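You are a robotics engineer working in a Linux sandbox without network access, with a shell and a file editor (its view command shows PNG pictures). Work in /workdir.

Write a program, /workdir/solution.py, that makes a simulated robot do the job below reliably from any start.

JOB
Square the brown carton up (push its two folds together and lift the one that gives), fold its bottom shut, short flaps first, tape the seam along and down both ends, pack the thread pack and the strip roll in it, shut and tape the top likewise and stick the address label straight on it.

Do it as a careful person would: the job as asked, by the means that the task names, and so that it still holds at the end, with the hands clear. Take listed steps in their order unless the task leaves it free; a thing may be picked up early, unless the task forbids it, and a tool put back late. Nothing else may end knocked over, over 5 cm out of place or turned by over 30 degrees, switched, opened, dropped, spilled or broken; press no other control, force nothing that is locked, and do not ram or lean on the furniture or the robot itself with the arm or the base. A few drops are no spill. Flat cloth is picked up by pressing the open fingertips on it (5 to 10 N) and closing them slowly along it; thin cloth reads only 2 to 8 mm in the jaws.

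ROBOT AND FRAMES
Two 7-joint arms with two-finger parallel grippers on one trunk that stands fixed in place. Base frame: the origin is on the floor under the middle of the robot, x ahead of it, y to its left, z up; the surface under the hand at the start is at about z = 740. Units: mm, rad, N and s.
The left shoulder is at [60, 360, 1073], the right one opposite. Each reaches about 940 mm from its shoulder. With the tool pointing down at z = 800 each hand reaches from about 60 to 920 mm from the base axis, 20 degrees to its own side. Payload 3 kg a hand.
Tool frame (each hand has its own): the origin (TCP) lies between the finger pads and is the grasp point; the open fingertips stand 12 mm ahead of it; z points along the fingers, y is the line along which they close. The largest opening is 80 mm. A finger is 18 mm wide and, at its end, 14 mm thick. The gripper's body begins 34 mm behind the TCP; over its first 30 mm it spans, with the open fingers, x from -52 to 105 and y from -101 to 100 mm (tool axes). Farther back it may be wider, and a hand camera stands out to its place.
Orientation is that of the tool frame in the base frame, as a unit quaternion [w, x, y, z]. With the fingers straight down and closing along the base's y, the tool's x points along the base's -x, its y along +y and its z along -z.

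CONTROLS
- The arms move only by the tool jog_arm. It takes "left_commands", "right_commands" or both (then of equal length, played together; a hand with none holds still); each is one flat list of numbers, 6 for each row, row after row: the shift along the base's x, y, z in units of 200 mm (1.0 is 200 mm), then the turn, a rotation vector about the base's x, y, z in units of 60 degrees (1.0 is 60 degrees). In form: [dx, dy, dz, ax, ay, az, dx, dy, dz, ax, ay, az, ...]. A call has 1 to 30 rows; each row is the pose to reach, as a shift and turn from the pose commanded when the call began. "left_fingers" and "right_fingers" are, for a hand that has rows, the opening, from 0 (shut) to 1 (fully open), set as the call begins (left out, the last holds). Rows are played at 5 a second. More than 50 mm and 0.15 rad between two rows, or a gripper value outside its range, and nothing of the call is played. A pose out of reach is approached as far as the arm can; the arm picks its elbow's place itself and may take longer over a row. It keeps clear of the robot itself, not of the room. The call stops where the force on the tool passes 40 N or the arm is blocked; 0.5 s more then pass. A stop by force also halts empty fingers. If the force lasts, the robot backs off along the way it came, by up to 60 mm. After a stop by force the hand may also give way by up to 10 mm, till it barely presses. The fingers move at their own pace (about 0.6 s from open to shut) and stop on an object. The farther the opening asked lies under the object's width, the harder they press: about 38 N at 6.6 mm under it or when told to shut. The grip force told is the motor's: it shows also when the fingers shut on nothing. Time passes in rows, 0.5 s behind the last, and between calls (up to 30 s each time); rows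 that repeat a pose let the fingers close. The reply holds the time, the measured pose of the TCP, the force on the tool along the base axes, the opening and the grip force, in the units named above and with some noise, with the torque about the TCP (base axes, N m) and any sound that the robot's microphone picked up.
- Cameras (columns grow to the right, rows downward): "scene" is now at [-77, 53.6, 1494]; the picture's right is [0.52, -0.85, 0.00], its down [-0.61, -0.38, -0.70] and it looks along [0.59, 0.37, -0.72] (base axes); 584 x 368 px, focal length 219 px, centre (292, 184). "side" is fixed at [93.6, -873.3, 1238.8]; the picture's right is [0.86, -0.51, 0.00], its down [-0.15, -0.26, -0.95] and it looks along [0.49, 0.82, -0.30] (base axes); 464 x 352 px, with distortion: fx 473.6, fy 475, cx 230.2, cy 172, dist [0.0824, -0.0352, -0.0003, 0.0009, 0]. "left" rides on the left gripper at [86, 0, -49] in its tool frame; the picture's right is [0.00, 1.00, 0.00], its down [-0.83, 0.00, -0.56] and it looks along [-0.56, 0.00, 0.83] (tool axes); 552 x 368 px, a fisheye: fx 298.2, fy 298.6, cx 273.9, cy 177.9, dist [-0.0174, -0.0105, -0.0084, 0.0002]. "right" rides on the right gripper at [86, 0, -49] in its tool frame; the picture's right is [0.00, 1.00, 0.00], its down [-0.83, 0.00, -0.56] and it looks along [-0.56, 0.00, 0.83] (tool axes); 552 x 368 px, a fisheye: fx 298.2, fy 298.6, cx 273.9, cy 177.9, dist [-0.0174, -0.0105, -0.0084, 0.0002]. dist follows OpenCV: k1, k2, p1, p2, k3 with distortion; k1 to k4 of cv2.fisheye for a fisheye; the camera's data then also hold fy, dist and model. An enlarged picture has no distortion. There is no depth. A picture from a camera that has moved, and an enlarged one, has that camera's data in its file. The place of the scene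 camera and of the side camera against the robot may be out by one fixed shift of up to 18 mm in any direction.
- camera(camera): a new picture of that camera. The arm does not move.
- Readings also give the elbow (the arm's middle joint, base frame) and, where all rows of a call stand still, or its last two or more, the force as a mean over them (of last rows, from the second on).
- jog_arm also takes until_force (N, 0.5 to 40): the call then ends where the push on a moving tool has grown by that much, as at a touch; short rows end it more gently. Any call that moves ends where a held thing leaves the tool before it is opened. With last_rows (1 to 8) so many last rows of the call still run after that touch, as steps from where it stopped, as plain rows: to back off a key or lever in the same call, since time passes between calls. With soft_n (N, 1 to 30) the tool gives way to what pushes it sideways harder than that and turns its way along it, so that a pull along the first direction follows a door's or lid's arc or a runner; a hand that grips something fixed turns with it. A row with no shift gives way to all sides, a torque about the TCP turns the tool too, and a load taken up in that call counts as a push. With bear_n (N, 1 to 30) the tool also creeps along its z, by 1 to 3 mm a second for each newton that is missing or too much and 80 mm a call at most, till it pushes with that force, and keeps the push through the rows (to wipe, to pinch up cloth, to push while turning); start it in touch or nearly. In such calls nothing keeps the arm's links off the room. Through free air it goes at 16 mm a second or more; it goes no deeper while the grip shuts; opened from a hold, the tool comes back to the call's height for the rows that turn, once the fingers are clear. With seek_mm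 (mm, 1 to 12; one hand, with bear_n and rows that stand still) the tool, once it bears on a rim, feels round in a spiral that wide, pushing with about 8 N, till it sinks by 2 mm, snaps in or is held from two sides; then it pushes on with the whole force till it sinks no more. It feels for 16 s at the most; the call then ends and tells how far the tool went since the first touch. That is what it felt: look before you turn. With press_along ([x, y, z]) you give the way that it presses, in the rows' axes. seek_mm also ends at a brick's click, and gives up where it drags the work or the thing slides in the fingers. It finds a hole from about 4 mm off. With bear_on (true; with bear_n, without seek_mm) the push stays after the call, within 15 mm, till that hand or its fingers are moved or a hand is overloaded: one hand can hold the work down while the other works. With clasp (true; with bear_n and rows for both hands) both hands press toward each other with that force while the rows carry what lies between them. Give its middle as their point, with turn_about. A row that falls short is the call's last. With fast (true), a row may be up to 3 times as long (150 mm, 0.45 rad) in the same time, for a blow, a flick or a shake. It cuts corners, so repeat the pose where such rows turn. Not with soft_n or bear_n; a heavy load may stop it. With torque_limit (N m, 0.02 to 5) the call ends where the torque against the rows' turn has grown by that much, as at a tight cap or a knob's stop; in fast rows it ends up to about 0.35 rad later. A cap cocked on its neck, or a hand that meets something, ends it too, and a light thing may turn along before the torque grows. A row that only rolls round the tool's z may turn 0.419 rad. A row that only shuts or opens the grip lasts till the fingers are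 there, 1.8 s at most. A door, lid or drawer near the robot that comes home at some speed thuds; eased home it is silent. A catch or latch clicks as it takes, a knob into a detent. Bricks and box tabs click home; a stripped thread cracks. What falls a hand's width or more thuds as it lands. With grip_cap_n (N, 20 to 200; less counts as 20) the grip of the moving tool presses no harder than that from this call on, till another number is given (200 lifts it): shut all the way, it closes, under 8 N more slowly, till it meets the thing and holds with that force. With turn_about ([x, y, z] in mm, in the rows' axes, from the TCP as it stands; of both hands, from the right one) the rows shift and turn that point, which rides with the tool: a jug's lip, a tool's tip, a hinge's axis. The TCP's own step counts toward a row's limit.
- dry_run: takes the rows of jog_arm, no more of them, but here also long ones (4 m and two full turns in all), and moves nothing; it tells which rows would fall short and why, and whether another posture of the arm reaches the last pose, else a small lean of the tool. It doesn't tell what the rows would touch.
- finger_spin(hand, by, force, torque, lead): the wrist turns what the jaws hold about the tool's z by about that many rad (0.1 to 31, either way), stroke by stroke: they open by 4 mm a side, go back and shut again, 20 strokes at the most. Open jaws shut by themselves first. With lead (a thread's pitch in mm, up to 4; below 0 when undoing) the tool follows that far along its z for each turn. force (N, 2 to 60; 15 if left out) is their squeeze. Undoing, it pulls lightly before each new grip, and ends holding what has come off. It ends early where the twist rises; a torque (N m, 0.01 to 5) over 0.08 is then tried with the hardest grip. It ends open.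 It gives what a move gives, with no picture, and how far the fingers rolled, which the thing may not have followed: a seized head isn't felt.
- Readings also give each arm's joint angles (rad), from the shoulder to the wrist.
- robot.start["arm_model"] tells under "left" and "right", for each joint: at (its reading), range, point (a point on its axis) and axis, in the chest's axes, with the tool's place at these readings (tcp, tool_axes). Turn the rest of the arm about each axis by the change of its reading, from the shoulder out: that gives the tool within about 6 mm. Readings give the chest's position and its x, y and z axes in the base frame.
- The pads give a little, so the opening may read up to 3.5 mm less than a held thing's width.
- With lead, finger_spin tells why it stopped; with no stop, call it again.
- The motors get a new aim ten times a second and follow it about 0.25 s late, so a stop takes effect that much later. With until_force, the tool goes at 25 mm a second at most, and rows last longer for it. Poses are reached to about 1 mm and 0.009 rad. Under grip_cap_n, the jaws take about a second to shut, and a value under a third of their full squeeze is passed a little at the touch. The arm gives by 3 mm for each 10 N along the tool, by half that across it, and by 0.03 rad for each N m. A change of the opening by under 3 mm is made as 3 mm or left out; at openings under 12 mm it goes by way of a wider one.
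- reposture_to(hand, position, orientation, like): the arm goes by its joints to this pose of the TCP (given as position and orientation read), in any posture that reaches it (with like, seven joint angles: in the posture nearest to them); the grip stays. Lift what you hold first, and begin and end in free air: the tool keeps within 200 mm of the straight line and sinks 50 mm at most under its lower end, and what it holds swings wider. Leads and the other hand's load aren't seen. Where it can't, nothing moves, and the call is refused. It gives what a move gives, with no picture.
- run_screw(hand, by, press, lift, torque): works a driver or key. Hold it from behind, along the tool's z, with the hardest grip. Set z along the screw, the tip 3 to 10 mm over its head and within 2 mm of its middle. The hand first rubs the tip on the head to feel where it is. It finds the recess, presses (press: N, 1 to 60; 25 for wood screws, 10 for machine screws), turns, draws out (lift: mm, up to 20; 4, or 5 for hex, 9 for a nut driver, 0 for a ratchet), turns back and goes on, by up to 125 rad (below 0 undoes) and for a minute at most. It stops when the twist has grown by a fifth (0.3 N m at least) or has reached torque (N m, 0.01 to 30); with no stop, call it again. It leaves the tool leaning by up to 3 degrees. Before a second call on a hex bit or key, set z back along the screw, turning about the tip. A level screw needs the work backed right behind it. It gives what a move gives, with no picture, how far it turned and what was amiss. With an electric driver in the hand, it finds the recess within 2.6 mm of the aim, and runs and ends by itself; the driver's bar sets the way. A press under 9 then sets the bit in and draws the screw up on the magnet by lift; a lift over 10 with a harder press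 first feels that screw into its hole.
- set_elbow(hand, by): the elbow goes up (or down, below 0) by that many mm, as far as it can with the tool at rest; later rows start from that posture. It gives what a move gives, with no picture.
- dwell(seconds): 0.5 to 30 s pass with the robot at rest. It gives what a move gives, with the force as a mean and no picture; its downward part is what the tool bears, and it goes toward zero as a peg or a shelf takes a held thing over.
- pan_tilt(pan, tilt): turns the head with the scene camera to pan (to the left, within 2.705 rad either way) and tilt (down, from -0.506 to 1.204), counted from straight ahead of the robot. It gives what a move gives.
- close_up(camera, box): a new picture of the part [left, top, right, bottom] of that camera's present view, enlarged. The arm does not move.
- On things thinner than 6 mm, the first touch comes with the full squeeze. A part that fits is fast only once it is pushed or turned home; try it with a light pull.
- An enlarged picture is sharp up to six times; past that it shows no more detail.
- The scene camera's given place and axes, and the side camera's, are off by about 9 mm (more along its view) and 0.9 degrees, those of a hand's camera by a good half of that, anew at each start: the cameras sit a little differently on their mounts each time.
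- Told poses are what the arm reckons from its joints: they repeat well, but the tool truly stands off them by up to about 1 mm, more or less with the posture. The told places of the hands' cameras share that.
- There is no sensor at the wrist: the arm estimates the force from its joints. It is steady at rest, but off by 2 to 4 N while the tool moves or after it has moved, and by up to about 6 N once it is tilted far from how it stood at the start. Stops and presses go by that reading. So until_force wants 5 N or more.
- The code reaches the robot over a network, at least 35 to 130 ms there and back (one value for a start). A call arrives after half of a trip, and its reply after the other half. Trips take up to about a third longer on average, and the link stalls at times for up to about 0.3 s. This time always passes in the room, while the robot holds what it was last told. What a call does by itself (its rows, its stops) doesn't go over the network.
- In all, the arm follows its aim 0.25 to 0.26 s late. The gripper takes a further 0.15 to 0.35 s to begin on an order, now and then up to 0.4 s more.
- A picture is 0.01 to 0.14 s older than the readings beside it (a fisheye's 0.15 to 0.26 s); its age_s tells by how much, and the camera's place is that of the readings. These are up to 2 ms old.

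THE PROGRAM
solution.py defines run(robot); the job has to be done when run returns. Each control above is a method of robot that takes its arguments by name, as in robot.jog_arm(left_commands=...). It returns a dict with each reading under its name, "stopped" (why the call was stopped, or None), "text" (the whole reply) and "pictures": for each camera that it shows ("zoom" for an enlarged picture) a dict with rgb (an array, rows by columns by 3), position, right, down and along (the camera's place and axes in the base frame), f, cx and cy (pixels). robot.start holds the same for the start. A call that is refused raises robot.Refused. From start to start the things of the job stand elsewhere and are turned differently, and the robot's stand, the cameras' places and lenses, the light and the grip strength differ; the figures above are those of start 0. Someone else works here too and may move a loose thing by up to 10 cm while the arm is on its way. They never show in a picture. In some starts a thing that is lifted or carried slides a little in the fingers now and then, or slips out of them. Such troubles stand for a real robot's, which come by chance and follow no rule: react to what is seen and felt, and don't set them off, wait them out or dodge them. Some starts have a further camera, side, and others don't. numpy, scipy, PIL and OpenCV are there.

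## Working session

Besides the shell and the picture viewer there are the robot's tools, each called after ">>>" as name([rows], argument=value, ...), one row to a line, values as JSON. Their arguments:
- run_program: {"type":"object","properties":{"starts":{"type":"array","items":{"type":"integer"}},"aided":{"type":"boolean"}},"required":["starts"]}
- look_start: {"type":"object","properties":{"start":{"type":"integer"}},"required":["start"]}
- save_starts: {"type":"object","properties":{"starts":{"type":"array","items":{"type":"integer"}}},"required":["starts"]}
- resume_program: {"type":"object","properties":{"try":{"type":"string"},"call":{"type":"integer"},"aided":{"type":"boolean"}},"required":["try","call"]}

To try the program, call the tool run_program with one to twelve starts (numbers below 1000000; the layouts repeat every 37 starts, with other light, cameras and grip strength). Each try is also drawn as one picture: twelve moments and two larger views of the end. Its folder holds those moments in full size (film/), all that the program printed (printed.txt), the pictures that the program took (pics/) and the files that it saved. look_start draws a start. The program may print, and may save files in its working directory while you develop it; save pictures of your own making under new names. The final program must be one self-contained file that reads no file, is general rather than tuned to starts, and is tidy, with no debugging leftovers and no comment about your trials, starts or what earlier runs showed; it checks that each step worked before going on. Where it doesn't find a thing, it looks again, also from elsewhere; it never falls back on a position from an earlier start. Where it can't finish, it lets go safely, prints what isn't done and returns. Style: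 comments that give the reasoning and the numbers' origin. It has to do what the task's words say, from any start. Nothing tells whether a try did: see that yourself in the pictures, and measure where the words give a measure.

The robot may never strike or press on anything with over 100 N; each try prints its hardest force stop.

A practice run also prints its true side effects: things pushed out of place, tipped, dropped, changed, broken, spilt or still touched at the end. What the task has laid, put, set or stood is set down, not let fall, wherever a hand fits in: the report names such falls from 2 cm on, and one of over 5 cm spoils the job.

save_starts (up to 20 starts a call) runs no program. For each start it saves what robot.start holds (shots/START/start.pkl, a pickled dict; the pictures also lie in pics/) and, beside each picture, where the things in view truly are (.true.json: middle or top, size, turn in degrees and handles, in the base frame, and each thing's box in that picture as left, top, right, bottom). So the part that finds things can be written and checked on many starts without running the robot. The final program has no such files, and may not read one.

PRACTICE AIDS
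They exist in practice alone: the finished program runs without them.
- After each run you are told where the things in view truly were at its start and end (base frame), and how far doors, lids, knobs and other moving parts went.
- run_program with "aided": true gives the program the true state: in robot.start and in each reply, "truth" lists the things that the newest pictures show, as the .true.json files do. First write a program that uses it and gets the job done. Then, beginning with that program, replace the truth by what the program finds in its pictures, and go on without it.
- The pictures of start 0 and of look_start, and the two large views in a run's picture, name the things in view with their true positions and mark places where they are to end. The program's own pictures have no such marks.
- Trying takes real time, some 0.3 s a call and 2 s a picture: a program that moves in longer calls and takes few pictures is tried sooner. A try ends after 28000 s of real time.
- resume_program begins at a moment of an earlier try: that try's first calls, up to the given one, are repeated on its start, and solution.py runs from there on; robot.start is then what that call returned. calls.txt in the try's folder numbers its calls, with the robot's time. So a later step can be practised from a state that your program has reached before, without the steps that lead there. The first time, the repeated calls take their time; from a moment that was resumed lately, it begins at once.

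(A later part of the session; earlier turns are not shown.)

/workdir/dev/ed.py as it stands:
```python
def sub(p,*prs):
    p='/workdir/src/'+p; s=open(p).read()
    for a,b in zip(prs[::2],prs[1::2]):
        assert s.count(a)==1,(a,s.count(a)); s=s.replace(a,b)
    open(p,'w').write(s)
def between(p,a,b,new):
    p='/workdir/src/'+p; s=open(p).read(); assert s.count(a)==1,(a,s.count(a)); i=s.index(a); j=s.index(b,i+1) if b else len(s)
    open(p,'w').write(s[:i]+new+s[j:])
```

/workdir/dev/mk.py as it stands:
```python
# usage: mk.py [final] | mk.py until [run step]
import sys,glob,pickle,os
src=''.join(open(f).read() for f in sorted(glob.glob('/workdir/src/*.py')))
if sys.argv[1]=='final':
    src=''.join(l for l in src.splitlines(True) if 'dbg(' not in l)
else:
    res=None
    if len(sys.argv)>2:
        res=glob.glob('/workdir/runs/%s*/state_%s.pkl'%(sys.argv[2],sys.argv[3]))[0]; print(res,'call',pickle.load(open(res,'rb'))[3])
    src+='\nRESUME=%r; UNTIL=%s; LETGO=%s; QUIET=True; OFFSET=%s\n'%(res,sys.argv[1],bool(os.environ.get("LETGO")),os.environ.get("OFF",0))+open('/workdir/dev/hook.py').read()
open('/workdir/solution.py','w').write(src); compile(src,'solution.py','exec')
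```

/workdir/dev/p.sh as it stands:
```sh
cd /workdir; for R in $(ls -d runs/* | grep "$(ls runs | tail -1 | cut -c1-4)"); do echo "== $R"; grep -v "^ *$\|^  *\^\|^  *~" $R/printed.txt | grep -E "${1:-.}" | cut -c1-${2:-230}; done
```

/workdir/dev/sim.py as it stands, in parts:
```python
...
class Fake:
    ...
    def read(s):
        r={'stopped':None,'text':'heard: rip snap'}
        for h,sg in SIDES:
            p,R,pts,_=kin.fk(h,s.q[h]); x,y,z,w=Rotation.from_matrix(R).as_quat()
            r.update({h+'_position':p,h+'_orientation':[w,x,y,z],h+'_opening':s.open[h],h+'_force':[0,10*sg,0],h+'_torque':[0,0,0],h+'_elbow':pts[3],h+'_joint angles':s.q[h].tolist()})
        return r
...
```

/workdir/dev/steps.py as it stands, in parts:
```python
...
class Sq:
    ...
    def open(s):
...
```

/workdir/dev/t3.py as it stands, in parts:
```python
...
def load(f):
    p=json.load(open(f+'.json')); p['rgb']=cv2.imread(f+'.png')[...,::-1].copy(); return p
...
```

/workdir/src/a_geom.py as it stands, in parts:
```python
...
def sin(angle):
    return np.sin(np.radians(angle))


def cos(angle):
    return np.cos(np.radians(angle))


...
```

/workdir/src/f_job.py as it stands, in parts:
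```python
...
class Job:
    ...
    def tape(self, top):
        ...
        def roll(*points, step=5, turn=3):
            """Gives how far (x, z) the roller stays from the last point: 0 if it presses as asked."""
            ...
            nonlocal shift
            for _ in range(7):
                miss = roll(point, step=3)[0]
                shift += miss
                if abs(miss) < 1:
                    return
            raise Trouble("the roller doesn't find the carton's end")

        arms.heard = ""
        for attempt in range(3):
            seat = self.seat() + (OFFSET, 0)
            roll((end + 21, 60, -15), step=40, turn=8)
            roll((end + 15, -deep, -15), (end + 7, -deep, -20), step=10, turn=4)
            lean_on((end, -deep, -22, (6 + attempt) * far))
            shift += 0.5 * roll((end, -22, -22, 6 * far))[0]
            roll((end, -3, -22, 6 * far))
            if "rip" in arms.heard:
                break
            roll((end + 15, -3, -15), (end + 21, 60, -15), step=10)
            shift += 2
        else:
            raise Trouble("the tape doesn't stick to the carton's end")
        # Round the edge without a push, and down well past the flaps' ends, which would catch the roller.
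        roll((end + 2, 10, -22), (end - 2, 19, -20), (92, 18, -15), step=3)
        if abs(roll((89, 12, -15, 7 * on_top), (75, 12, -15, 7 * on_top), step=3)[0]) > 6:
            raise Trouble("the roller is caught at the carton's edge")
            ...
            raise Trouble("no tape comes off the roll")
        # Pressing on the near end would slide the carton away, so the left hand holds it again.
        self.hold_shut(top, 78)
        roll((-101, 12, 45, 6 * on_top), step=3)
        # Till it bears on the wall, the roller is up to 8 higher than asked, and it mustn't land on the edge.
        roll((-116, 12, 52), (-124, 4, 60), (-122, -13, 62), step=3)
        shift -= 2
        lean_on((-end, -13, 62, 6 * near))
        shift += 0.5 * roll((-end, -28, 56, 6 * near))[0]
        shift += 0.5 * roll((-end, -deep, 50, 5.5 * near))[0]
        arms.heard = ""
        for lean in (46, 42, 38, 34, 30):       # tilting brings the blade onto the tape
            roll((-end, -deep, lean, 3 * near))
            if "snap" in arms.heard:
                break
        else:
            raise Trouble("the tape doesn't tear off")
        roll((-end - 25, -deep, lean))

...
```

```bash
cd /workdir && sed -n 278,287p src/f_job.py; grep -E "seat|FAILED|roll \(|tape \[|SLIP" runs/094*/printed.txt | cut -c1-190 | tail -40
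```

```text
        self.fallen.add(thing)
        self.where[thing] = vec(*self.arms.pose(hand)[0][:2], 0)
        return False

    def carry(self, hand, *poses, **options):
        return self.keeps(hand, lambda: self.arms.go(hand, *poses, **options))

    def carry_over(self, hand, position, yaw):
        return self.keeps(hand, lambda: self.arms.hover(hand, position, yaw))

  #304 seat [ 1.   2.   0.3 -2.6] 0.93 || C [452.0, 133.0, 856.0] y-180.0 t90 bbf:49 bw:91 fbf:49 ftf:0 lbf:96 ltf:0 rbf:90 rtf:0 rw:88
  #309 seat [ 1.   1.9 -0.  -1.9] 0.93 || C [452.0, 131.0, 856.0] y-180.0 t90 bbf:90 btf:1 bw:91 fbf:90 ftf:0 lbf:96 ltf:0 rbf:91 rtf:0 rw:88
  #310 roll (133.0, 60, -15) [-0.1  0.3 -0.3] shift 4.0 L 172.0 [-0.7 -5.4 -5.2] -0.18 22.1 0 || C [452.0, 131.0, 856.0] y-180.0 t90
  #311 roll (119.0, -42, -20) [0.7 0.3 0. ] shift 4.0 L 172.0 [-0.8 -5.  -4.7] -0.21 22.1 0 || C [452.0, 131.0, 856.0] y-180.0 t90
  #312 roll (112.0, -42, -22) [-4.5  0.5  2.2] shift 4.0 L 172.0 [ 2.4 -5.5 -4.6] -0.66 22.1 1 || C [452.0, 131.0, 856.0] y-180.0 t90
  #313 roll (112.0, -42, -22) [-2.3 -0.1  2.1] shift -0.5 L 172.0 [ 4.2 -5.7 -4.1] -0.8 22.3 1 || C [452.0, 131.0, 856.0] y-180.0 t90
  #314 roll (112.0, -42, -22) [ 0.5 -0.4 -0.5] shift -2.8 L 172.0 [ 4.5 -6.  -4.5] -0.88 22.7 1 || C [452.0, 131.0, 856.0] y-180.0 t90
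  #315 roll (112.0, -22, -22) [-0.4 -0.4  0.9] shift -2.3 L 172.0 [ 0.4 -6.8 -4.9] -0.57 22.7 1 || C [452.0, 131.0, 856.0] y-180.0 t90
  #316 roll (112.0, -3, -22) [-0.3 -0.6 -0. ] shift -2.5 L 172.0 [ 2.4 -5.6 -5.5] -0.76 22.7 1 || C [452.0, 131.0, 856.0] y-180.0 t90
  #317 roll (92, 18, -15) [ 0.1 -0.6 -0.3] shift -2.5 L 172.0 [-1.1 -5.6 -5.9] -0.25 22.1 1 || C [452.0, 131.0, 856.0] y-180.0 t90
  #318 roll (75, 12, -15) [2.5 0.5 0.7] shift -2.5 L 172.0 [ 0.2 -5.3  2.3] 0.36 22.3 2 || C [452.0, 131.0, 856.0] y-180.0 t90
  #322 roll (55, 12, 5) [-2.1  0.4 -0.2] shift -2.5 L 172.0 [ 0.1 -5.3  2.2] 0.02 22.7 2 || C [452.0, 132.0, 856.0] y-180.0 t90
  #323 roll (10, 12, 12) [ 0.9  0.2 -0.9] shift -2.4 L 171.9 [-1.1 -6.   3.4] -0.17 22.1 3 || C [452.0, 132.0, 856.0] y-180.0 t90
  #324 roll (-40, 12, 12) [ 0.7  0.3 -0.2] shift -2.2 L 171.3 [ 0.8 -4.   2. ] -0.22 22.1 5 || C [452.0, 132.0, 856.0] y-180.0 t90
  #325 roll (-70, 12, 25) [-1.1  0.6 -1.3] shift -2.2 L 171.2 [-1.6 -4.4  2.8] -0.26 22.1 7 || C [452.0, 132.0, 856.0] y-180.0 t90
  #326 roll (-90, 12, 42) [-2.4 -0.4 -2.5] shift -2.2 L 171.2 [ 0.3 -4.7  0. ] -0.27 22.1 8 || C [452.0, 132.0, 856.0] y-180.0 t90
  #330 roll (-101, 12, 45) [-3.7 -0.3 -3.6] shift -2.2 L 171.2 [-0.9 -5.2  0.8] -0.37 22.1 8 || C [452.0, 131.0, 856.0] y-180.0 t90
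  #332 roll (-122, -13, 62) [-0.3 -0.6 -0.2] shift -2.2 L 171.2 [ 0.1 -5.3 -4.9] 0.06 22.1 8 || C [452.0, 131.0, 857.0] y-180.0 t90
  #333 roll (-112.0, -13, 62) [ 0.3  0.2 -1.7] shift -4.2 L 171.2 [-4.1 -5.1 -5.2] 0.37 22.7 9 || C [453.0, 131.0, 857.0] y-180.0 t90
  #334 roll (-112.0, -28, 56) [-0.5 -0.4 -2. ] shift -3.9 L 171.2 [-3.6 -5.4 -4.6] 0.41 22.9 9 || C [453.0, 131.0, 857.0] y-180.0 t90
  #335 roll (-112.0, -42, 50) [-0.2  0.2 -1.6] shift -4.2 L 171.2 [-3.  -5.6 -4.4] 0.48 22.9 9 || C [453.0, 131.0, 857.0] y-180.0 t90
  #336 roll (-112.0, -42, 46) [-1.4 -0.4 -1.7] shift -4.3 L 171.2 [-1.9 -5.2 -4.7] 0.19 22.9 0 || C [452.0, 131.0, 857.0] y-180.0 t90
  #337 roll (-112.0, -42, 42) [-1.4 -1.2 -1.4] shift -4.3 L 171.2 [-1.6 -5.5 -5.5] 0.05 22.9 0 || C [452.0, 131.0, 857.0] y-180.0 t90
  #338 roll (-137.0, -42, 42) [ 0.1 -0.9  0.3] shift -4.3 L 171.2 [-0.4 -5.1 -6.1] 0.09 22.9 0 || C [452.0, 131.0, 857.0] y-180.0 t90
  #365 tape [[17 15 15 13 12 11 11 11  9  9 10 10 11 12 12 13 14 15 16 16]] ||
  #365 tape [[9 3 0 0 0 0 0 0 0 0 0]] ||
  #367 tape [[18 17 18 18 18 19 19 17 18 18 17 18 17 17 18 19 19 19 19 18]] ||
  #367 tape [[15 16 15 11  8  3  0  1  2  2  1]] ||
FAILED tape the bottom the tape doesn't hold the flaps @ 368
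```

```bash
cd /workdir && cp -r src /tmp/src_bak_2 && python3 - <<'E'
exec(open('dev/ed.py').read())
sub('f_job.py','''        arms.heard = ""
        for attempt in range(3):
            seat = self.seat() + (OFFSET, 0)
''','''        # The push on a wall slowly levers a weak grip open, so more is asked towards the end of each wall.
        creep = np.clip(2 * (29 - arms.now["right_grip_force"]), 2, 16)
        for attempt in range(3):
            seat = self.seat()
''','''            shift += 0.5 * roll((end, -22, -22, 6 * far))[0]
            roll((end, -3, -22, 6 * far))
            if "rip" in arms.heard:
''','''            arms.heard = ""
            roll((end, -3 + 0.2 * creep, -22, (6 + attempt + creep) * far), step=7)
            roll((end, -3, -22, 3 * far), step=8)
            if "rip" in arms.heard:
''','''        shift += 0.5 * roll((-end, -28, 56, 6 * near))[0]
        shift += 0.5 * roll((-end, -deep, 50, 5.5 * near))[0]
''','''        roll((-end, -deep, 50, (5.5 + 0.75 * creep) * near), step=7)
''')
E
python3 dev/mk.py 5 090_start14 5
```

```text
/workdir/runs/090_start14/state_5.pkl call 286
```

>>> resume_program(try="090_start14", call=286, aided=true)

```text
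start 14: the program ran to its end; ended at 701 s after 95 calls; force stops 0; side effects: swap carton back bottom is still touched; swap carton front bottom is still touched; swap gun is still touched; picture: runs/099_start14/film.png
truly, at the start (base frame, mm): brown carton middle [636.0, 53.0, 742.0], turned -67.0 degrees; thread pack middle [633.0, 261.0, 765.0], turned 146.0 degrees; brown carton inside top [600.0, 37.0, 813.0], turned -67.0 degrees; strip roll middle [536.0, 391.0, 765.0], turned -3.0 degrees; address label middle [789.0, 267.0, 815.0], turned -63.0 degrees; brown carton back bottom flap middle [615.0, -108.0, 751.0], turned to 0.0 degrees (shut 90.0, open 0.0); brown carton right bottom flap middle [630.0, -134.0, 744.0], turned to -0.0 degrees (shut 90.0, open 0.0); brown carton back wall middle [690.0, -76.0, 751.0], turned to 178.0 degrees (shut 90.0, open 0.0); brown carton front bottom flap middle [561.0, 21.0, 742.0], turned to 0.0 degrees (shut 90.0, open 0.0); brown carton left bottom flap middle [553.0, 51.0, 748.0], turned to 0.0 degrees (shut 90.0, open 0.0); brown carton right wall middle [702.0, -104.0, 744.0], turned to 2.0 degrees (shut 90.0, open 0.0); brown carton left wall middle [625.0, 80.0, 748.0], turned to 2.0 degrees (shut 90.0, open 0.0); brown carton back top flap middle [765.0, -45.0, 751.0], turned to 0.0 degrees (shut 90.0, open 0.0); brown carton right top flap middle [773.0, -74.0, 744.0], turned to -0.0 degrees (shut 90.0, open 0.0); brown carton left top flap middle [696.0, 110.0, 748.0], turned to 0.0 degrees (shut 90.0, open 0.0); brown carton front top flap middle [711.0, 84.0, 742.0], turned to 0.0 degrees (shut 90.0, open 0.0)
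truly, at the end (base frame, mm): brown carton middle [452.0, 131.0, 857.0], turned -180.0 degrees; thread pack middle [656.0, 373.0, 765.0], turned 180.0 degrees; strip roll middle [535.0, 405.0, 765.0], turned 11.0 degrees; address label middle [789.0, 267.0, 815.0], turned -63.0 degrees; brown carton left bottom flap middle [518.0, 60.0, 894.0], turned to 96.3 degrees (shut 90.0, open 0.0); red tape gun middle [312.0, 58.0, 1007.0], turned -2.0 degrees; brown carton front bottom flap middle [453.0, 95.0, 902.0], turned to 90.6 degrees (shut 90.0, open 0.0); brown carton back bottom flap middle [450.0, 23.0, 902.0], turned to 90.5 degrees (shut 90.0, open 0.0); brown carton back wall middle [449.0, -12.0, 857.0], turned to 91.6 degrees (shut 90.0, open 0.0); brown carton left top flap middle [552.0, 60.0, 779.0], turned to 0.1 degrees (shut 90.0, open 0.0); brown carton right bottom flap middle [385.0, 58.0, 897.0], turned to 92.8 degrees (shut 90.0, open 0.0); brown carton front top flap middle [452.0, 131.0, 776.0], turned to -0.3 degrees (shut 90.0, open 0.0); brown carton back top flap middle [449.0, -12.0, 776.0], turned to 1.0 degrees (shut 90.0, open 0.0); brown carton right wall middle [349.0, 59.0, 857.0], turned to 88.4 degrees (shut 90.0, open 0.0); brown carton right top flap middle [349.0, 59.0, 780.0], turned to -0.0 degrees (shut 90.0, open 0.0); label feeder middle [812.0, 278.0, 777.0], turned -63.0 degrees
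truly, parts that move: brown carton back bottom flap turns from 90 (shut) to 0 (open) degrees: 0 at the start, 0 to 90.5 on the way, 90.5 at the end; brown carton right bottom flap turns from 90 (shut) to 0 (open) degrees: -0 at the start, -0 to 92.9 on the way, 92.8 at the end; brown carton back wall turns from 90 (shut) to 0 (open) degrees: 178 at the start, 91.5 to 178 on the way, 91.6 at the end; brown carton front bottom flap turns from 90 (shut) to 0 (open) degrees: 0 at the start, 0 to 90.6 on the way, 90.6 at the end; brown carton left bottom flap turns from 90 (shut) to 0 (open) degrees: 0 at the start, 0 to 96.4 on the way, 96.3 at the end; brown carton right wall turns from 90 (shut) to 0 (open) degrees: 2 at the start, 2 to 88.5 on the way, 88.4 at the end; brown carton left wall turns from 90 (shut) to 0 (open) degrees: 2 at the start, 2 to 88.5 on the way, 88.5 at the end; brown carton back top flap turns from 90 (shut) to 0 (open) degrees: 0 at the start, -0.1 to 1 on the way, 1 at the end
                                                                                                                                                                                                                                                                                                                                                                                                                                                                                                                                                                                                                                                                                                                                                                                                                                                                                                                                                                                                                                                                                                                                                                                                                                                                                                                                                                                                                                   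                                                                                                                                                                                                                                                                                                                                                                                                                                                                                                                                                                                                                                                                                                                                                                                                                                                                                                                                                                                                                                                                                                                                                END @ 381 ey 359
```

```bash
cd /workdir && sh dev/p.sh "seat|FAILED|roll \(|tape \[|SLIP" 170
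```

```text
== runs/099_start14
  #300 SLIP right [ 677.3 -421.7  823.2] [-0.3 -0.1 -1. ] after 3.6 s
  #318 SLIP right [ 672.7 -417.8  898. ] [-0.5 -0.2 -0.8] after 5.7 s
  #344 seat [ 1.2  1.7 -0.2 -1.6] 0.88 || C [452.0, 133.0, 856.0] y-180.0 t90 bbf:49 bw:91 fbf:49 ftf:0 lbf:96 ltf:0 rbf:90 rtf:0 rw:88
  #349 seat [ 1.2  1.4 -0.2 -1.4] 0.90 || C [452.0, 132.0, 856.0] y-180.0 t90 bbf:90 btf:0 bw:91 fbf:90 ftf:0 lbf:96 ltf:0 rbf:90 rtf:0 rw:88
  #350 roll (133.0, 60, -15) [-1.1  0.8  0.3] shift 4.0 L 172.0 [-1.2 -5.5 -4.8] -0.21 22.1 0 || C [452.0, 132.0, 856.0] y-180.0 t90
  #351 roll (119.0, -42, -20) [-0.1 -0.3 -0.2] shift 4.0 L 172.0 [-0.8 -5.6 -5.4] -0.16 22.1 0 || C [452.0, 131.0, 856.0] y-180.0 t90
  #352 roll (112.0, -42, -22) [-5.1 -0.3  2.5] shift 4.0 L 172.0 [ 2.9 -5.8 -4.7] -0.6 22.1 1 || C [452.0, 131.0, 856.0] y-180.0 t90
  #353 roll (112.0, -42, -22) [-3.2 -1.   3. ] shift -1.1 L 172.0 [ 4.5 -6.6 -4. ] -0.8 22.3 1 || C [452.0, 131.0, 856.0] y-180.0 t90
  #354 roll (112.0, -42, -22) [ 1.6 -1.4 -0.9] shift -4.3 L 172.0 [ 4.3 -7.  -3.8] -0.79 22.9 1 || C [452.0, 131.0, 856.0] y-180.0 t90
  #355 roll (112.0, -42, -22) [-0.1 -1.2 -0.7] shift -2.7 L 172.0 [ 2.5 -6.9 -4.1] -0.57 22.9 1 || C [452.0, 131.0, 856.0] y-180.0 t90
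  #356 roll (112.0, np.float64(0.20000000000000018), -22) [ 1.8 -1.5 -3.9] shift -2.9 L 172.0 [ 2.9 -5.  -6.2] -0.83 25.0 1 || C [452.0, 132.0, 856.0] y-180.0 t90
  #357 roll (112.0, -3, -22) [-0.2 -0.2 -0.6] shift -2.9 L 172.0 [ 0.3 -5.4 -5. ] -0.49 22.7 1 || C [452.0, 132.0, 856.0] y-180.0 t90
  #358 roll (92, 18, -15) [-0.7 -0.4  0.1] shift -2.9 L 172.0 [-1.5 -5.5 -5.3] -0.17 22.1 1 || C [452.0, 132.0, 856.0] y-180.0 t90
  #359 roll (75, 12, -15) [-3.   0.2  2.6] shift -2.9 L 172.0 [ 0.  -5.1  3.3] 0.37 22.7 2 || C [452.0, 131.0, 856.0] y-180.0 t90
  #363 roll (55, 12, 5) [-8.9  0.6  1.8] shift -2.9 L 172.0 [-0.4 -4.9  4.9] 0.01 23.3 2 || C [452.0, 132.0, 856.0] y-180.0 t90
  #364 roll (10, 12, 12) [ 1.2  0.7 -0.3] shift -3.3 L 173.1 [ 0.6 -4.5  2.7] -0.28 22.1 3 || C [452.0, 132.0, 856.0] y-180.0 t90
  #365 roll (-40, 12, 12) [ 1.1  0.3 -0.1] shift -3.2 L 172.9 [-0.7 -5.5  2.7] -0.12 22.1 5 || C [452.0, 132.0, 856.0] y-180.0 t90
  #366 roll (-70, 12, 25) [-1.5  0.1 -1.2] shift -3.2 L 172.9 [-1.  -4.8  3.7] -0.36 22.1 7 || C [452.0, 132.0, 856.0] y-180.0 t90
  #367 roll (-90, 12, 42) [-2.2 -0.3 -2.5] shift -3.2 L 172.9 [ 0.3 -4.4 -1.1] -0.31 22.1 8 || C [452.0, 132.0, 856.0] y-180.0 t90
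  #371 roll (-101, 12, 45) [-4.2 -1.7 -4.2] shift -3.2 L 172.9 [-2.  -4.4 -2.8] -0.05 22.1 8 || C [452.0, 131.0, 856.0] y-180.0 t90
  #373 roll (-122, -13, 62) [-0.9 -0.4 -0.2] shift -3.2 L 172.9 [-0.6 -6.3 -4.5] 0.1 22.1 8 || C [452.0, 131.0, 857.0] y-180.0 t90
  #374 roll (-112.0, -13, 62) [1.3 0.5 1.7] shift -5.2 L 172.9 [-5.2 -5.3 -3.4] 0.51 22.3 9 || C [453.0, 131.0, 857.0] y-180.0 t90
  #375 roll (-112.0, -13, 62) [0.1 0.4 0.4] shift -3.9 L 172.9 [-5.4 -5.4 -3.2] 0.52 22.5 9 || C [453.0, 131.0, 857.0] y-180.0 t90
  #376 roll (-112.0, -42, 50) [-4.2 -0.  -6.5] shift -3.8 L 172.9 [-4.1 -6.6 -3.7] 0.6 24.8 10 || C [453.0, 131.0, 857.0] y-180.0 t90
  #377 roll (-112.0, -42, 46) [-16.9  -0.3 -10.2] shift -3.8 L 172.9 [-1.3 -5.6 -4. ] 0.04 24.6 0 || C [452.0, 131.0, 857.0] y-180.0 t90
  #378 roll (-112.0, -42, 42) [-16.9  -1.4  -8.7] shift -3.8 L 172.9 [-1.6 -5.4 -4.3] 0.07 24.6 0 || C [452.0, 131.0, 857.0] y-180.0 t90
  #379 roll (-112.0, -42, 38) [-15.5  -0.8  -6.5] shift -3.8 L 172.9 [-1.9 -5.8 -4.2] 0.02 24.4 0 || C [452.0, 131.0, 857.0] y-180.0 t90
  #380 roll (-112.0, -42, 34) [-10.   -1.   -4.1] shift -3.8 L 172.9 [-0.8 -5.8 -5.6] -0.12 23.9 0 || C [452.0, 131.0, 857.0] y-180.0 t90
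  #381 roll (-112.0, -42, 30) [-9.2 -0.8 -2.6] shift -3.8 L 172.9 [-1.7 -4.6 -5.3] -0.02 23.7 0 || C [452.0, 131.0, 857.0] y-180.0 t90
FAILED tape the bottom the tape doesn't tear off @ 381
```

```bash
cd /workdir && python3 - <<'E'
exec(open('dev/ed.py').read())
sub('f_job.py','''            roll((-end, -deep, lean, 3 * near))
''','''            roll((-end, -deep, lean, (2 + 0.75 * creep) * near))
''')
E
python3 dev/mk.py 5 090_start14 5
```

```text
/workdir/runs/090_start14/state_5.pkl call 286
```

>>> resume_program(try="090_start14", call=286, aided=true)

```text
start 14: the program ran to its end; ended at 687 s after 82 calls; force stops 0; side effects: none; picture: runs/100_start14/film.png
truly, at the start (base frame, mm): brown carton middle [636.0, 53.0, 742.0], turned -67.0 degrees; thread pack middle [633.0, 261.0, 765.0], turned 146.0 degrees; brown carton inside top [600.0, 37.0, 813.0], turned -67.0 degrees; strip roll middle [536.0, 391.0, 765.0], turned -3.0 degrees; address label middle [789.0, 267.0, 815.0], turned -63.0 degrees; brown carton back bottom flap middle [615.0, -108.0, 751.0], turned to 0.0 degrees (shut 90.0, open 0.0); brown carton right bottom flap middle [630.0, -134.0, 744.0], turned to -0.0 degrees (shut 90.0, open 0.0); brown carton back wall middle [690.0, -76.0, 751.0], turned to 178.0 degrees (shut 90.0, open 0.0); brown carton front bottom flap middle [561.0, 21.0, 742.0], turned to 0.0 degrees (shut 90.0, open 0.0); brown carton left bottom flap middle [553.0, 51.0, 748.0], turned to 0.0 degrees (shut 90.0, open 0.0); brown carton right wall middle [702.0, -104.0, 744.0], turned to 2.0 degrees (shut 90.0, open 0.0); brown carton left wall middle [625.0, 80.0, 748.0], turned to 2.0 degrees (shut 90.0, open 0.0); brown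 carton back top flap middle [765.0, -45.0, 751.0], turned to 0.0 degrees (shut 90.0, open 0.0); brown carton right top flap middle [773.0, -74.0, 744.0], turned to -0.0 degrees (shut 90.0, open 0.0); brown carton left top flap middle [696.0, 110.0, 748.0], turned to 0.0 degrees (shut 90.0, open 0.0); brown carton front top flap middle [711.0, 84.0, 742.0], turned to 0.0 degrees (shut 90.0, open 0.0)
truly, at the end (base frame, mm): brown carton middle [452.0, 132.0, 856.0], turned -180.0 degrees; thread pack middle [656.0, 373.0, 765.0], turned 180.0 degrees; brown carton inside top [452.0, 60.0, 896.0], turned -180.0 degrees; strip roll middle [535.0, 405.0, 765.0], turned 11.0 degrees; address label middle [789.0, 267.0, 815.0], turned -63.0 degrees; brown carton back bottom flap middle [449.0, 24.0, 902.0], turned to 90.4 degrees (shut 90.0, open 0.0); brown carton front bottom flap middle [452.0, 96.0, 902.0], turned to 90.6 degrees (shut 90.0, open 0.0); brown carton back wall middle [449.0, -12.0, 856.0], turned to 91.6 degrees (shut 90.0, open 0.0); brown carton right bottom flap middle [384.0, 59.0, 896.0], turned to 92.8 degrees (shut 90.0, open 0.0); brown carton left bottom flap middle [517.0, 61.0, 894.0], turned to 96.3 degrees (shut 90.0, open 0.0); brown carton right wall middle [348.0, 59.0, 856.0], turned to 88.4 degrees (shut 90.0, open 0.0); brown carton left wall middle [552.0, 60.0, 856.0], turned to 88.4 degrees (shut 90.0, open 0.0); brown carton back top flap middle [449.0, -12.0, 775.0], turned to 0.7 degrees (shut 90.0, open 0.0); brown carton front top flap middle [452.0, 132.0, 775.0], turned to 0.0 degrees (shut 90.0, open 0.0); brown carton right top flap middle [348.0, 60.0, 779.0], turned to -0.0 degrees (shut 90.0, open 0.0); brown carton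 left top flap middle [552.0, 60.0, 779.0], turned to 0.1 degrees (shut 90.0, open 0.0)
truly, parts that move: brown carton back bottom flap turns from 90 (shut) to 0 (open) degrees: 0 at the start, 0 to 90.4 on the way, 90.4 at the end; brown carton right bottom flap turns from 90 (shut) to 0 (open) degrees: -0 at the start, -0 to 92.9 on the way, 92.8 at the end; brown carton back wall turns from 90 (shut) to 0 (open) degrees: 178 at the start, 91.5 to 178 on the way, 91.6 at the end; brown carton front bottom flap turns from 90 (shut) to 0 (open) degrees: 0 at the start, 0 to 90.6 on the way, 90.6 at the end; brown carton left bottom flap turns from 90 (shut) to 0 (open) degrees: 0 at the start, 0 to 96.4 on the way, 96.3 at the end; brown carton right wall turns from 90 (shut) to 0 (open) degrees: 2 at the start, 2 to 88.5 on the way, 88.4 at the end; brown carton left wall turns from 90 (shut) to 0 (open) degrees: 2 at the start, 2 to 88.5 on the way, 88.4 at the end; brown carton back top flap turns from 90 (shut) to 0 (open) degrees: 0 at the start, -0.1 to 1.1 on the way, 0.7 at the end
                                                                                                                                                                                                                                                                                                                                                                                                                                                                                                                                                                                                                                                                                                                                                                                                                                                                                                                                                                                                                                                                                                                                                                                                                                                                                                                                       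                                                                                                                                                                                                                                                                                                                                                                                                                                                                                                                                                                                                                                                                                                                                                                                                                                                                                                                                                                                                                                                                                                                                                                                                                                            END @ 368 ey 360
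```

```bash
cd /workdir && sh dev/p.sh "seat|FAILED|roll \(|tape \[|SLIP" 170
```

```text
== runs/100_start14
  #304 seat [ 0.9  1.1  0.3 -1.5] 0.91 || C [452.0, 133.0, 856.0] y-180.0 t90 bbf:49 bw:91 fbf:49 ftf:0 lbf:96 ltf:0 rbf:90 rtf:0 rw:88
  #309 seat [ 0.8  1.6 -0.1 -1.7] 0.91 || C [452.0, 132.0, 856.0] y-180.0 t90 bbf:90 btf:0 bw:91 fbf:90 ftf:0 lbf:96 ltf:0 rbf:90 rtf:0 rw:88
  #310 roll (133.0, 60, -15) [-1.8  0.9  0. ] shift 4.0 L 172.0 [-0.7 -6.  -5.2] -0.1 22.1 0 || C [452.0, 132.0, 856.0] y-180.0 t90
  #311 roll (119.0, -42, -20) [ 0.1 -0.3 -0.4] shift 4.0 L 172.0 [-1.6 -5.3 -3.4] -0.18 22.1 0 || C [452.0, 131.0, 856.0] y-180.0 t90
  #312 roll (112.0, -42, -22) [-4.7 -0.1  3. ] shift 4.0 L 172.0 [ 1.8 -4.8 -4. ] -0.49 22.1 0 || C [452.0, 131.0, 856.0] y-180.0 t90
  #313 roll (112.0, -42, -22) [-2.9 -0.2  2.4] shift -0.7 L 172.0 [ 3.7 -5.3 -3.2] -0.8 22.3 1 || C [452.0, 131.0, 856.0] y-180.0 t90
  #314 roll (112.0, -42, -22) [ 0.2 -0.8  0.3] shift -3.6 L 172.0 [ 2.8 -6.3 -3.8] -0.85 22.7 1 || C [452.0, 131.0, 856.0] y-180.0 t90
  #315 roll (112.0, np.float64(0.08000000000000007), -22) [ 2.9 -0.8 -3.7] shift -3.4 L 172.0 [ 3.6 -5.7 -5.4] -0.94 25.0 1 || C [452.0, 131.0, 856.0] y-180.0 t90
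  #316 roll (112.0, -3, -22) [ 0.3  0.6 -1.4] shift -3.4 L 172.0 [-0.7 -6.3 -5.4] -0.37 22.7 1 || C [452.0, 131.0, 856.0] y-180.0 t90
  #317 roll (92, 18, -15) [-1.   0.5  1.1] shift -3.4 L 172.0 [-1.  -6.  -5.9] -0.2 22.1 1 || C [452.0, 131.0, 856.0] y-180.0 t90
  #318 roll (75, 12, -15) [-1.8  1.   2.8] shift -3.4 L 172.0 [-1.1 -5.6  1.6] 0.26 22.7 2 || C [452.0, 131.0, 856.0] y-180.0 t90
  #322 roll (55, 12, 5) [-6.5  1.   2.2] shift -3.4 L 172.0 [-0.1 -4.5  4.7] 0.01 23.1 2 || C [452.0, 132.0, 856.0] y-180.0 t90
  #323 roll (10, 12, 12) [ 0.2  0.8 -0.1] shift -3.9 L 173.3 [-0.9 -4.5  3.3] 0.05 22.1 3 || C [452.0, 132.0, 856.0] y-180.0 t90
  #324 roll (-40, 12, 12) [1.1 1.2 0.3] shift -3.9 L 173.3 [-0.9 -5.6  2.8] -0.16 22.1 5 || C [452.0, 132.0, 856.0] y-180.0 t90
  #325 roll (-70, 12, 25) [-0.7  0.4 -1.1] shift -3.9 L 173.4 [ 0.  -5.7  0.8] -0.4 22.1 7 || C [452.0, 132.0, 856.0] y-180.0 t90
  #326 roll (-90, 12, 42) [-3.1  0.  -3. ] shift -3.9 L 173.4 [ 0.6 -5.  -0.1] -0.37 22.1 8 || C [452.0, 132.0, 856.0] y-180.0 t90
  #330 roll (-101, 12, 45) [-5.1 -0.5 -4.7] shift -3.9 L 173.4 [-0.7 -4.1 -2.6] 0.06 22.1 8 || C [452.0, 131.0, 857.0] y-180.0 t90
  #332 roll (-122, -13, 62) [-0.9 -0.1  0. ] shift -3.9 L 173.4 [ 0.8 -4.3 -4.7] 0.1 22.1 8 || C [452.0, 131.0, 857.0] y-180.0 t90
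  #333 roll (-112.0, -13, 62) [1.9 0.  2.1] shift -5.9 L 173.4 [-2.8 -4.2 -5.4] 0.41 22.3 9 || C [453.0, 131.0, 857.0] y-180.0 t90
  #334 roll (-112.0, -13, 62) [ 0.1 -0.1 -1.1] shift -4.0 L 173.4 [-3.3 -4.4 -5.4] 0.53 22.7 9 || C [453.0, 131.0, 857.0] y-180.0 t90
  #335 roll (-112.0, -42, 50) [-2.9 -0.7 -4.3] shift -3.9 L 173.4 [-4.9 -4.3 -4.9] 0.53 24.6 10 || C [453.0, 131.0, 857.0] y-180.0 t90
  #336 roll (-112.0, -42, 46) [-3.5  0.2 -4.6] shift -3.9 L 173.4 [-0.9 -6.2 -5. ] 0.1 24.6 0 || C [452.0, 131.0, 857.0] y-180.0 t90
  #337 roll (-112.0, -42, 42) [-4.3 -0.  -3.9] shift -3.9 L 173.4 [-3.9 -5.3 -4.2] 0.35 24.6 0 || C [453.0, 131.0, 857.0] y-180.0 t90
  #338 roll (-137.0, -42, 42) [-0.6 -0.  -0.3] shift -3.9 L 173.4 [-1.4 -5.6 -4.5] -0.01 24.6 0 || C [452.0, 131.0, 857.0] y-180.0 t90
  #365 tape [[17 14 14 13 12 10 11 10  9  9 10 10 12 11 13 13 13 16 16 16]] ||
  #365 tape [[15 13 12 11 12 12 11 12 12 13 12]] ||
  #367 tape [[19 19 18 18 18 18 18 18 18 17 18 18 17 17 18 18 18 18 18 20]] ||
  #367 tape [[13 13 13 13 14 13 13 14 13 13 13]] ||
```

```bash
cd /workdir && grep -H "SLIP" runs/*/printed.txt | cut -c1-140 | tail -60; tail -5 runs/095*/printed.txt | cut -c1-200; grep -B8 -A3 "left the\|leaves\|no longer" runs/095*/printed.txt | cut -c1-220 | tail -30
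```

```text
runs/080_start13/printed.txt:  #456 SLIP right [ 499.8 -254.6  846. ] [ 0.   0.3 -1. ] after 9.8 s
runs/080_start13/printed.txt:  #472 SLIP right [ 499.6 -249.6  805.2] [ 0. -0. -1.] after 5.3 s
runs/080_start13/printed.txt:  #488 SLIP right [ 500.1 -379.8  965.7] [-0.  1. -0.] after 9.0 s
runs/080_start14/printed.txt:  #155 SLIP left [538.4 329.6 978.3] [ 0. -0. -1.] after 5.2 s
runs/080_start14/printed.txt:  #224 SLIP right [ 500.1 -302.9  933. ] [-0.   0.8 -0.6] after 12.8 s
runs/080_start14/printed.txt:  #421 SLIP right [ 597.8 -301.3 1030.1] [-0.  1. -0.] after 15.2 s
runs/080_start2/printed.txt:  #148 SLIP right [ 628.  -258.8 1065.5] [-0.  1. -0.] after 14.6 s
runs/080_start2/printed.txt:  #232 SLIP right [ 588.7 -395.3  805.1] [ 0. -0. -1.] after 5.5 s
runs/080_start2/printed.txt:  #470 SLIP right [ 500.7 -255.3  848.2] [-0.   0.3 -1. ] after 29.7 s
runs/080_start2/printed.txt:  #517 SLIP right [ 499.8 -251.3  822.5] [-0.   0.1 -1. ] after 30.8 s
runs/080_start26/printed.txt:  #185 SLIP right [ 500.5 -379.1  965.5] [-0.  1. -0.] after 13.2 s
runs/080_start32/printed.txt:  #259 SLIP right [ 499.8 -249.7  805.5] [ 0. -0. -1.] after 7.2 s
runs/080_start32/printed.txt:  #331 SLIP right [ 580.9 -351.7  806.2] [-0. -0. -1.] after 36.9 s
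runs/080_start32/printed.txt:  #531 SLIP right [ 500.3 -250.9  814.2] [-0.   0.1 -1. ] after 30.1 s
runs/080_start32/printed.txt:  #602 SLIP right [ 499.9 -250.5  804.3] [ 0.  0. -1.] after 34.0 s
runs/084_start14/printed.txt:  #271 SLIP right [ 766.6 -391.5 1024.4] [ 0.  0. -1.] after 8.8 s
runs/090_start18/printed.txt:  #418 SLIP left [728.5 448.5 953. ] [-0.  0. -1.] after 4.9 s
runs/090_start18/printed.txt:  #554 SLIP right [ 500.  -250.4  805.2] [-0.  0. -1.] after 108.3 s
runs/090_start2/printed.txt:  #410 SLIP left [719.5  98.8 813.1] [ 0.  0. -1.] after 2.9 s
runs/090_start2/printed.txt:  #425 SLIP left [720.1 100.9 888.9] [-0.  0. -1.] after 4.2 s
runs/090_start2/printed.txt:  #571 SLIP right [ 604.  -140.2 1137.5] [-0.  1. -0.] after 99.1 s
runs/090_start2/printed.txt:  #587 SLIP right [ 500.  -250.1 1039.5] [ 0.  0. -1.] after 12.6 s
runs/090_start26/printed.txt:  #326 SLIP right [ 500.1 -379.7  966. ] [0. 1. 0.] after 13.1 s
runs/090_start26/printed.txt:  #367 SLIP right [ 499.7 -249.4  805.4] [ 0. -0. -1.] after 12.9 s
runs/090_start32/printed.txt:  #77 SLIP left [544.1 404.6 841.6] [-0.  0. -1.] after 8.9 s
runs/090_start32/printed.txt:  #411 SLIP left [538.6 401.5 813.2] [ 0. -0. -1.] after 2.9 s
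runs/090_start32/printed.txt:  #487 SLIP right [ 499.8 -250.   805. ] [-0. -0. -1.] after 6.9 s
runs/092_start14/printed.txt:  #350 SLIP right [ 500.4 -249.8  804.4] [ 0. -0. -1.] after 111.7 s
runs/099_start14/printed.txt:  #300 SLIP right [ 677.3 -421.7  823.2] [-0.3 -0.1 -1. ] after 3.6 s
runs/099_start14/printed.txt:  #318 SLIP right [ 672.7 -417.8  898. ] [-0.5 -0.2 -0.8] after 5.7 s
    try: return old(self, *a, **k)
                ~~~^^^^^^^^^^^^^^^
  File "solution.py", line 418, in move
    raise Trouble(reply["stopped"])
<run_path>.Trouble: stopped in row 8 (right hand): the held thing left the tool; the commanded pose is now the measured one
  #292 spot tape gun [ 687.  -424.6   15. ] lie0 tilt0 share 0.98 err [0.6 0.8 1. ]
  #296 spot tape gun [ 687.8 -425.5   14.7] lie0 tilt0 share 0.96 err [ 1.4 -0.   0.7]
  #304 seat [ 1.4  1.7  0.3 -1.9] 0.85 || C [452.0, 133.0, 856.0] y-180.0 t90 bbf:49 bw:91 fbf:49 ftf:0 lbf:96 ltf:0 rbf:90 rtf:0 rw:88
  #307 hold [-3.   1.3 17.8] || C [452.0, 132.0, 856.0] y-180.0 t90
  #309 seat [ 1.4  2.1 -0.2 -1.7] 0.88 || C [452.0, 132.0, 856.0] y-180.0 t90 bbf:90 btf:0 bw:91 fbf:90 ftf:0 lbf:96 ltf:0 rbf:92 rtf:0 rw:88
  #310 jog_arm heard: thud | stopped in row 8 (right hand): the held thing left the tool; the commanded pose is now the measured one
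Traceback (most recent call last):
--
  File "solution.py", line 426, in go
    return self.move(*({hand: pose} for pose in poses), **options)
           ~~~~~~~~~^^^^^^^^^^^^^^^^^^^^^^^^^^^^^^^^^^^^^^^^^^^^^^
  File "solution.py", line 1642, in new
    try: return old(self, *a, **k)
                ~~~^^^^^^^^^^^^^^^
  File "solution.py", line 418, in move
    raise Trouble(reply["stopped"])
<run_path>.Trouble: stopped in row 8 (right hand): the held thing left the tool; the commanded pose is now the measured one
```

```bash
cd /workdir && cat src/c_things.py
```

```text
# ---------------------------------------------------------------- the things

class Lie:
    """One way in which a thing may lie: its solids (z from the floor), the yaws to try when looking for it,
    and the width that the jaws read when the TCP is at the height `grip`."""

    def __init__(self, solids, yaws, width=None, grip=None, plate=None):
        self.solids, self.yaws, self.width, self.grip, self.plate = solids, yaws, width, grip, plate


class Thing:
    """What to look for: its colour, the hand that looks at it from `back` before and `above` over it, and
    its lies: first the usual one, then any that it may fall into."""

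    def __init__(self, name, colour, hand, back, above, *lies):
        self.name, self.colour, self.hand, self.back, self.lies = name, colour, hand, back, lies
        self.solids = lies[0].solids
        self.top = max(s[:, 2].max() for s in self.solids)
        self.look_height = self.top + above


def gun_lie(roll, pitch, height):
    """The gun's handle, roll, tape and side plate: rolled about the handle, the head raised by `pitch`.
    It is gripped at the handle's middle."""
    tape = vec(*((x, y, z) for x, y in ((118, 50), (168, -45), (189, -37)) for z in (-24, 24)))
    parts = (block((-114, 17), (-11, 11), (-13, 13)), drum(73, 25, 53, (-24, 24)), tape,
             vec((0, 34, -27), (105, 34, -27), (180, -40, -27), (0, -21, -27)))
    *solids, plate = (part @ rot(X, -roll) @ rot(Y, pitch) + (TABLE + height) * Z for part in parts)
    return Lie(solids, ALL_ROUND, 22, TABLE + height - 45 * sin(pitch), plate)


ANY_YAW, ALL_ROUND = range(-90, 90, 5), range(-125, 235, 5)     # the latter as the right wrist can turn
# At yaw 0 the flat carton's folds lie left and right, and its bottom flaps point at the robot. It has
# two layers, each a long wall (200, flaps out to 116) and a short one (140, flaps out to 112).
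FLAT = Thing("carton", brown, LEFT, 114, 290, Lie(
    [block((-116, 116), (-170, 30), (749, 752.5)), block((-112, 112), (30, 170), (744, 749)),
     block((-116, 116), (-30, 170), (740, 743.5)), block((-112, 112), (-170, -30), (742, 746))], ANY_YAW))
# The goods are held by their top 14 mm, as the hand's body doesn't fit into the carton.
PACK = Thing("thread pack", purple, LEFT, 35, 190,
             Lie([block((-52.5, 52.5), (-19, 19), (740, 790))], ANY_YAW, 37, 788),
             Lie([block((-52.5, 52.5), (-25, 25), (740, 778))], ANY_YAW, 49, 777))
# Of the roll, the orange parts beside its paper band.
ROLL = Thing("strip roll", orange, LEFT, 35, 190,
             Lie([drum(0, 0, 26.7, (774, 790))], [0], 52.4, 788),
             Lie([drum(0, 0, 26.7, ends) @ rot(X, 90) + 766.7 * Z for ends in ((-25, -9), (9, 25))], ANY_YAW, 49, 786))
# Of the gun, its red handle and hub, about the place where the handle is gripped.
GUN_REDS = [block((-114, 17), (-10.5, 10.5), (757, 783)), drum(71.5, 26.5, 36.5, (797, 799))]
GUN = Thing("tape gun", red, RIGHT, 60, 220, Lie(GUN_REDS, ANY_YAW, 22, 770), Lie(GUN_REDS, ALL_ROUND, 22, 770))
ON_PLATE, FLIPPED, ON_ROLLER, ON_ROLL = gun_lie(0, 0, 30), gun_lie(180, 4, 25), gun_lie(90, 7, 25), gun_lie(-90, 21, 51)
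FALLEN_GUN = Thing("fallen tape gun", red_or_tape, RIGHT, 60, 220, ON_PLATE, FLIPPED, ON_ROLLER, ON_ROLL)
LABEL = Thing("address label", white, LEFT, 50, 170, Lie([block((-57, 57), (-38, 38), (814.5, 815))], range(-60, 61, 5)))
THINGS = (FLAT, PACK, ROLL, GUN, LABEL)
GUN_BODY = [block((-116, 10), (-11, 11), (740, 781)), drum(69, 26, 57, (740, 798)), block((60, 192), (-52, 0), (740, 798))]
FEEDER = [block((-57, 86), (-60, 60), (740, 815))]

CARD, SLOT = 3.5, 3     # the card's thickness, and what a flap is narrower than its wall on each side
HALF_LONG, HALF_WIDE = 100 + CARD, 70 + CARD      # the squared carton's outside
LONG_HINGE, SHORT_HINGE, FLAP = 46, 42, 70      # hinges from the middle of the walls, and a flap's length
ON_FLAPS, ON_BOTTOM = 856.0, 787.75     # height of that middle, bottom up on open flaps and upright


def opened(angle, upper, lower):
    """The opened carton about its middle, the seam along x, with this angle between its walls and its
    flaps (two short, two long) at those angles: 0 is in line with the wall and 90 is shut."""
    walls, flaps, short_side = [], [], 70 * vec(cos(angle), sin(angle), 0)
    for i, (middle, way, half, hinge) in enumerate(((100 * X, angle - 90, 70, SHORT_HINGE), (-100 * X, angle + 90, 70, SHORT_HINGE),
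                                                    (short_side, 90, 100, LONG_HINGE), (-short_side, -90, 100, LONG_HINGE))):
        walls.append(placed(block((0, CARD), (-half, half), (-hinge, hinge)), (*middle[:2], way)))
        for bend, mirror in ((upper[i], 1), (lower[i], -1)):
            flap = block((-CARD / 2, CARD / 2), (SLOT - half, half - SLOT), (0, FLAP)) @ rot(Y, bend) + vec(CARD / 2, 0, hinge)
            flaps.append(placed(flap * (1, 1, mirror), (*middle[:2], way)))
    return [np.vstack(walls), *flaps]


def standing(middle, place, flaps):
    """The carton on its open top flaps or on its shut bottom, by the height of its middle."""
    return [placed(s + middle * Z, place) for s in opened(90, flaps, [0 if middle == ON_FLAPS else 90] * 4)]


def tube(place, angle):
    """The carton on its front wall, the side walls at this angle to the table."""
    middle = vec(0, -70 * cos(angle), TABLE + CARD + 70 * sin(angle))
    return [placed(s @ vec(-Y, Z, -X) + middle, place) for s in opened(angle, [0] * 4, [0] * 4)]
```

```bash
cd /workdir && python3 - <<'E'
import json,glob,numpy as np
for s in range(37):
    T={}
    for f in glob.glob(f'shots/{s}/**/*.true.json',recursive=True):
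        d=json.load(open(f))
        for t in (d if isinstance(d,list) else d.get('things',d.get('truth',[]))): T[t['name']]=t
    g=T.get('red tape gun')
    if g:
        c=np.array(g['handles'][0][:2])+62*np.array([np.cos(np.radians(g['yaw'])),np.sin(np.radians(g['yaw']))])
        print(s,c.round(),g['yaw'],end=' | ')
E
cat dev/ex.py; sed -n 1,204p src/b_vision.py | grep -n "def search" -A42
```

```text
1 [ 685. -336.] 21.0 | 2 [ 737. -397.] -1.0 | 4 [ 679. -416.] 35.0 | 6 [ 609. -239.] 5.0 | 7 [ 624. -380.] 31.0 | 9 [ 627. -294.] 11.0 | 10 [ 599. -326.] -8.0 | 13 [ 488. -334.] -14.0 | 16 [ 633. -333.] 11.0 | 17 [ 566. -350.] -3.0 | 20 [ 552. -301.] 26.0 | 22 [ 658. -342.] 12.0 | 30 [ 642. -305.] 29.0 | 32 [ 768. -349.] 12.0 | 36 [ 605. -348.] -12.0 | # ex.py RUN STEP < body : build an experiment; body defines exp(job, arms)
import sys,glob,os
os.system('python3 /workdir/dev/mk.py 12 %s %s'%(sys.argv[1],sys.argv[2]))
s=open('/workdir/solution.py').read()
s=s.replace("    for i, (what, step) in enumerate(job.steps()):\n        if i < first","    if CALL: A = pickle.load(open(RESUME.rsplit('/', 1)[0] + '/aims.pkl', 'rb')); job.arms.aim = A[max(n for n in A if n <= CALL)]; DEV['n'] = CALL\n    return exp(job, job.arms)\n    for i, (what, step) in enumerate(job.steps()):\n        if i < first")
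s+='''
CALL='''+(sys.argv[3] if len(sys.argv)>3 else '0')+'''
def tr(job,*a):
    job.arms.call("camera",camera="scene"); dbg(job,*a,*["%s%s F%s"%(h[0],job.arms.pose(h)[0],job.arms.force(h)) for h in BOTH])
'''+sys.stdin.read()
open('/workdir/solution.py','w').write(s); compile(s,'s','exec')
109:def search(view, colour, solids, around, reach, yaws, plate=None):
110-    """Slides the thing's silhouette over a top view: the place that is most its colour inside and least
111-    so in a rim around. Gives that place and a mark that is 1 for a perfect match. A `plate` on one side
112-    of the thing hides it from that side."""
113-    pitch = 3
114-    height = np.mean([s[:, 2].mean() for s in solids])
115-    half = int(2 * np.abs(np.vstack(solids)[:, :2]).max() / pitch) + 12
116-    pad = reach + half * pitch
117-    cells = grid(*[(c - p, c + p) for c, p in zip(around[:2], np.broadcast_to(pad, 2))], pitch)
118-    top = view.from_above(view.likeness(colour), cells, height)
119-    eye, best = view.position, (None, -np.inf)
120-    for yaw in yaws:
121-        inside = np.zeros((2 * half + 1,) * 2, np.uint8)
122-        for solid in solids if plate is None else (*solids, plate):
123-            rays = placed(solid, (*around[:2], yaw)) - eye
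124-            flat = (eye + rays * (height - eye[2]) / rays[:, 2:])[:, :2] - around[:2]
125-            if solid is not plate or np.linalg.det(rays[:3]) < 0:
126-                cv2.fillConvexPoly(inside, cv2.convexHull(np.rint(flat[:, ::-1] / pitch + half).astype(np.int32)),
127-                                   int(solid is not plate))
128-        rim = cv2.dilate(inside, np.ones((9, 9))) - inside
129-        marks = cv2.matchTemplate(top, np.float32(inside / inside.sum() - rim / rim.sum()) / 2, cv2.TM_CCORR)
130-        i, j = np.unravel_index(marks.argmax(), marks.shape)
131-        if marks[i, j] > best[1]:
132-            best = vec(*cells[i + half, j + half], yaw), marks[i, j]
133-    return best
134-
135-
136-def outline(view, solids):
137-    """Points on the silhouette of several convex solids, as weights on their stacked corners, with the
138-    silhouette's outward direction in the picture."""
139-    corners = np.vstack(solids)
140-    local = view.seen_from(corners)
141-    flat = local[:, :2] / np.maximum(local[:, 2:], 1)
142-    hulls, first = [], 0
143-    for solid in solids:
144-        hulls.append(first + cv2.convexHull(np.float32(flat[first:first + len(solid)] * 1000),
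145-                                            returnPoints=False)[:, 0])
146-        first += len(solid)
147-    start, end = np.concatenate(hulls), np.concatenate([np.roll(h, -1) for h in hulls])
148-    count = np.ceil(np.linalg.norm(flat[end] - flat[start], axis=1) * view.data["f"] / 4).astype(int).clip(1, 80)
149-    share = np.concatenate([(np.arange(n) + 0.5) / n for n in count])[:, None]
150-    start, end = np.repeat(start, count), np.repeat(end, count)
151-    weights = np.eye(len(corners))[start] * (1 - share) + np.eye(len(corners))[end] * share
```

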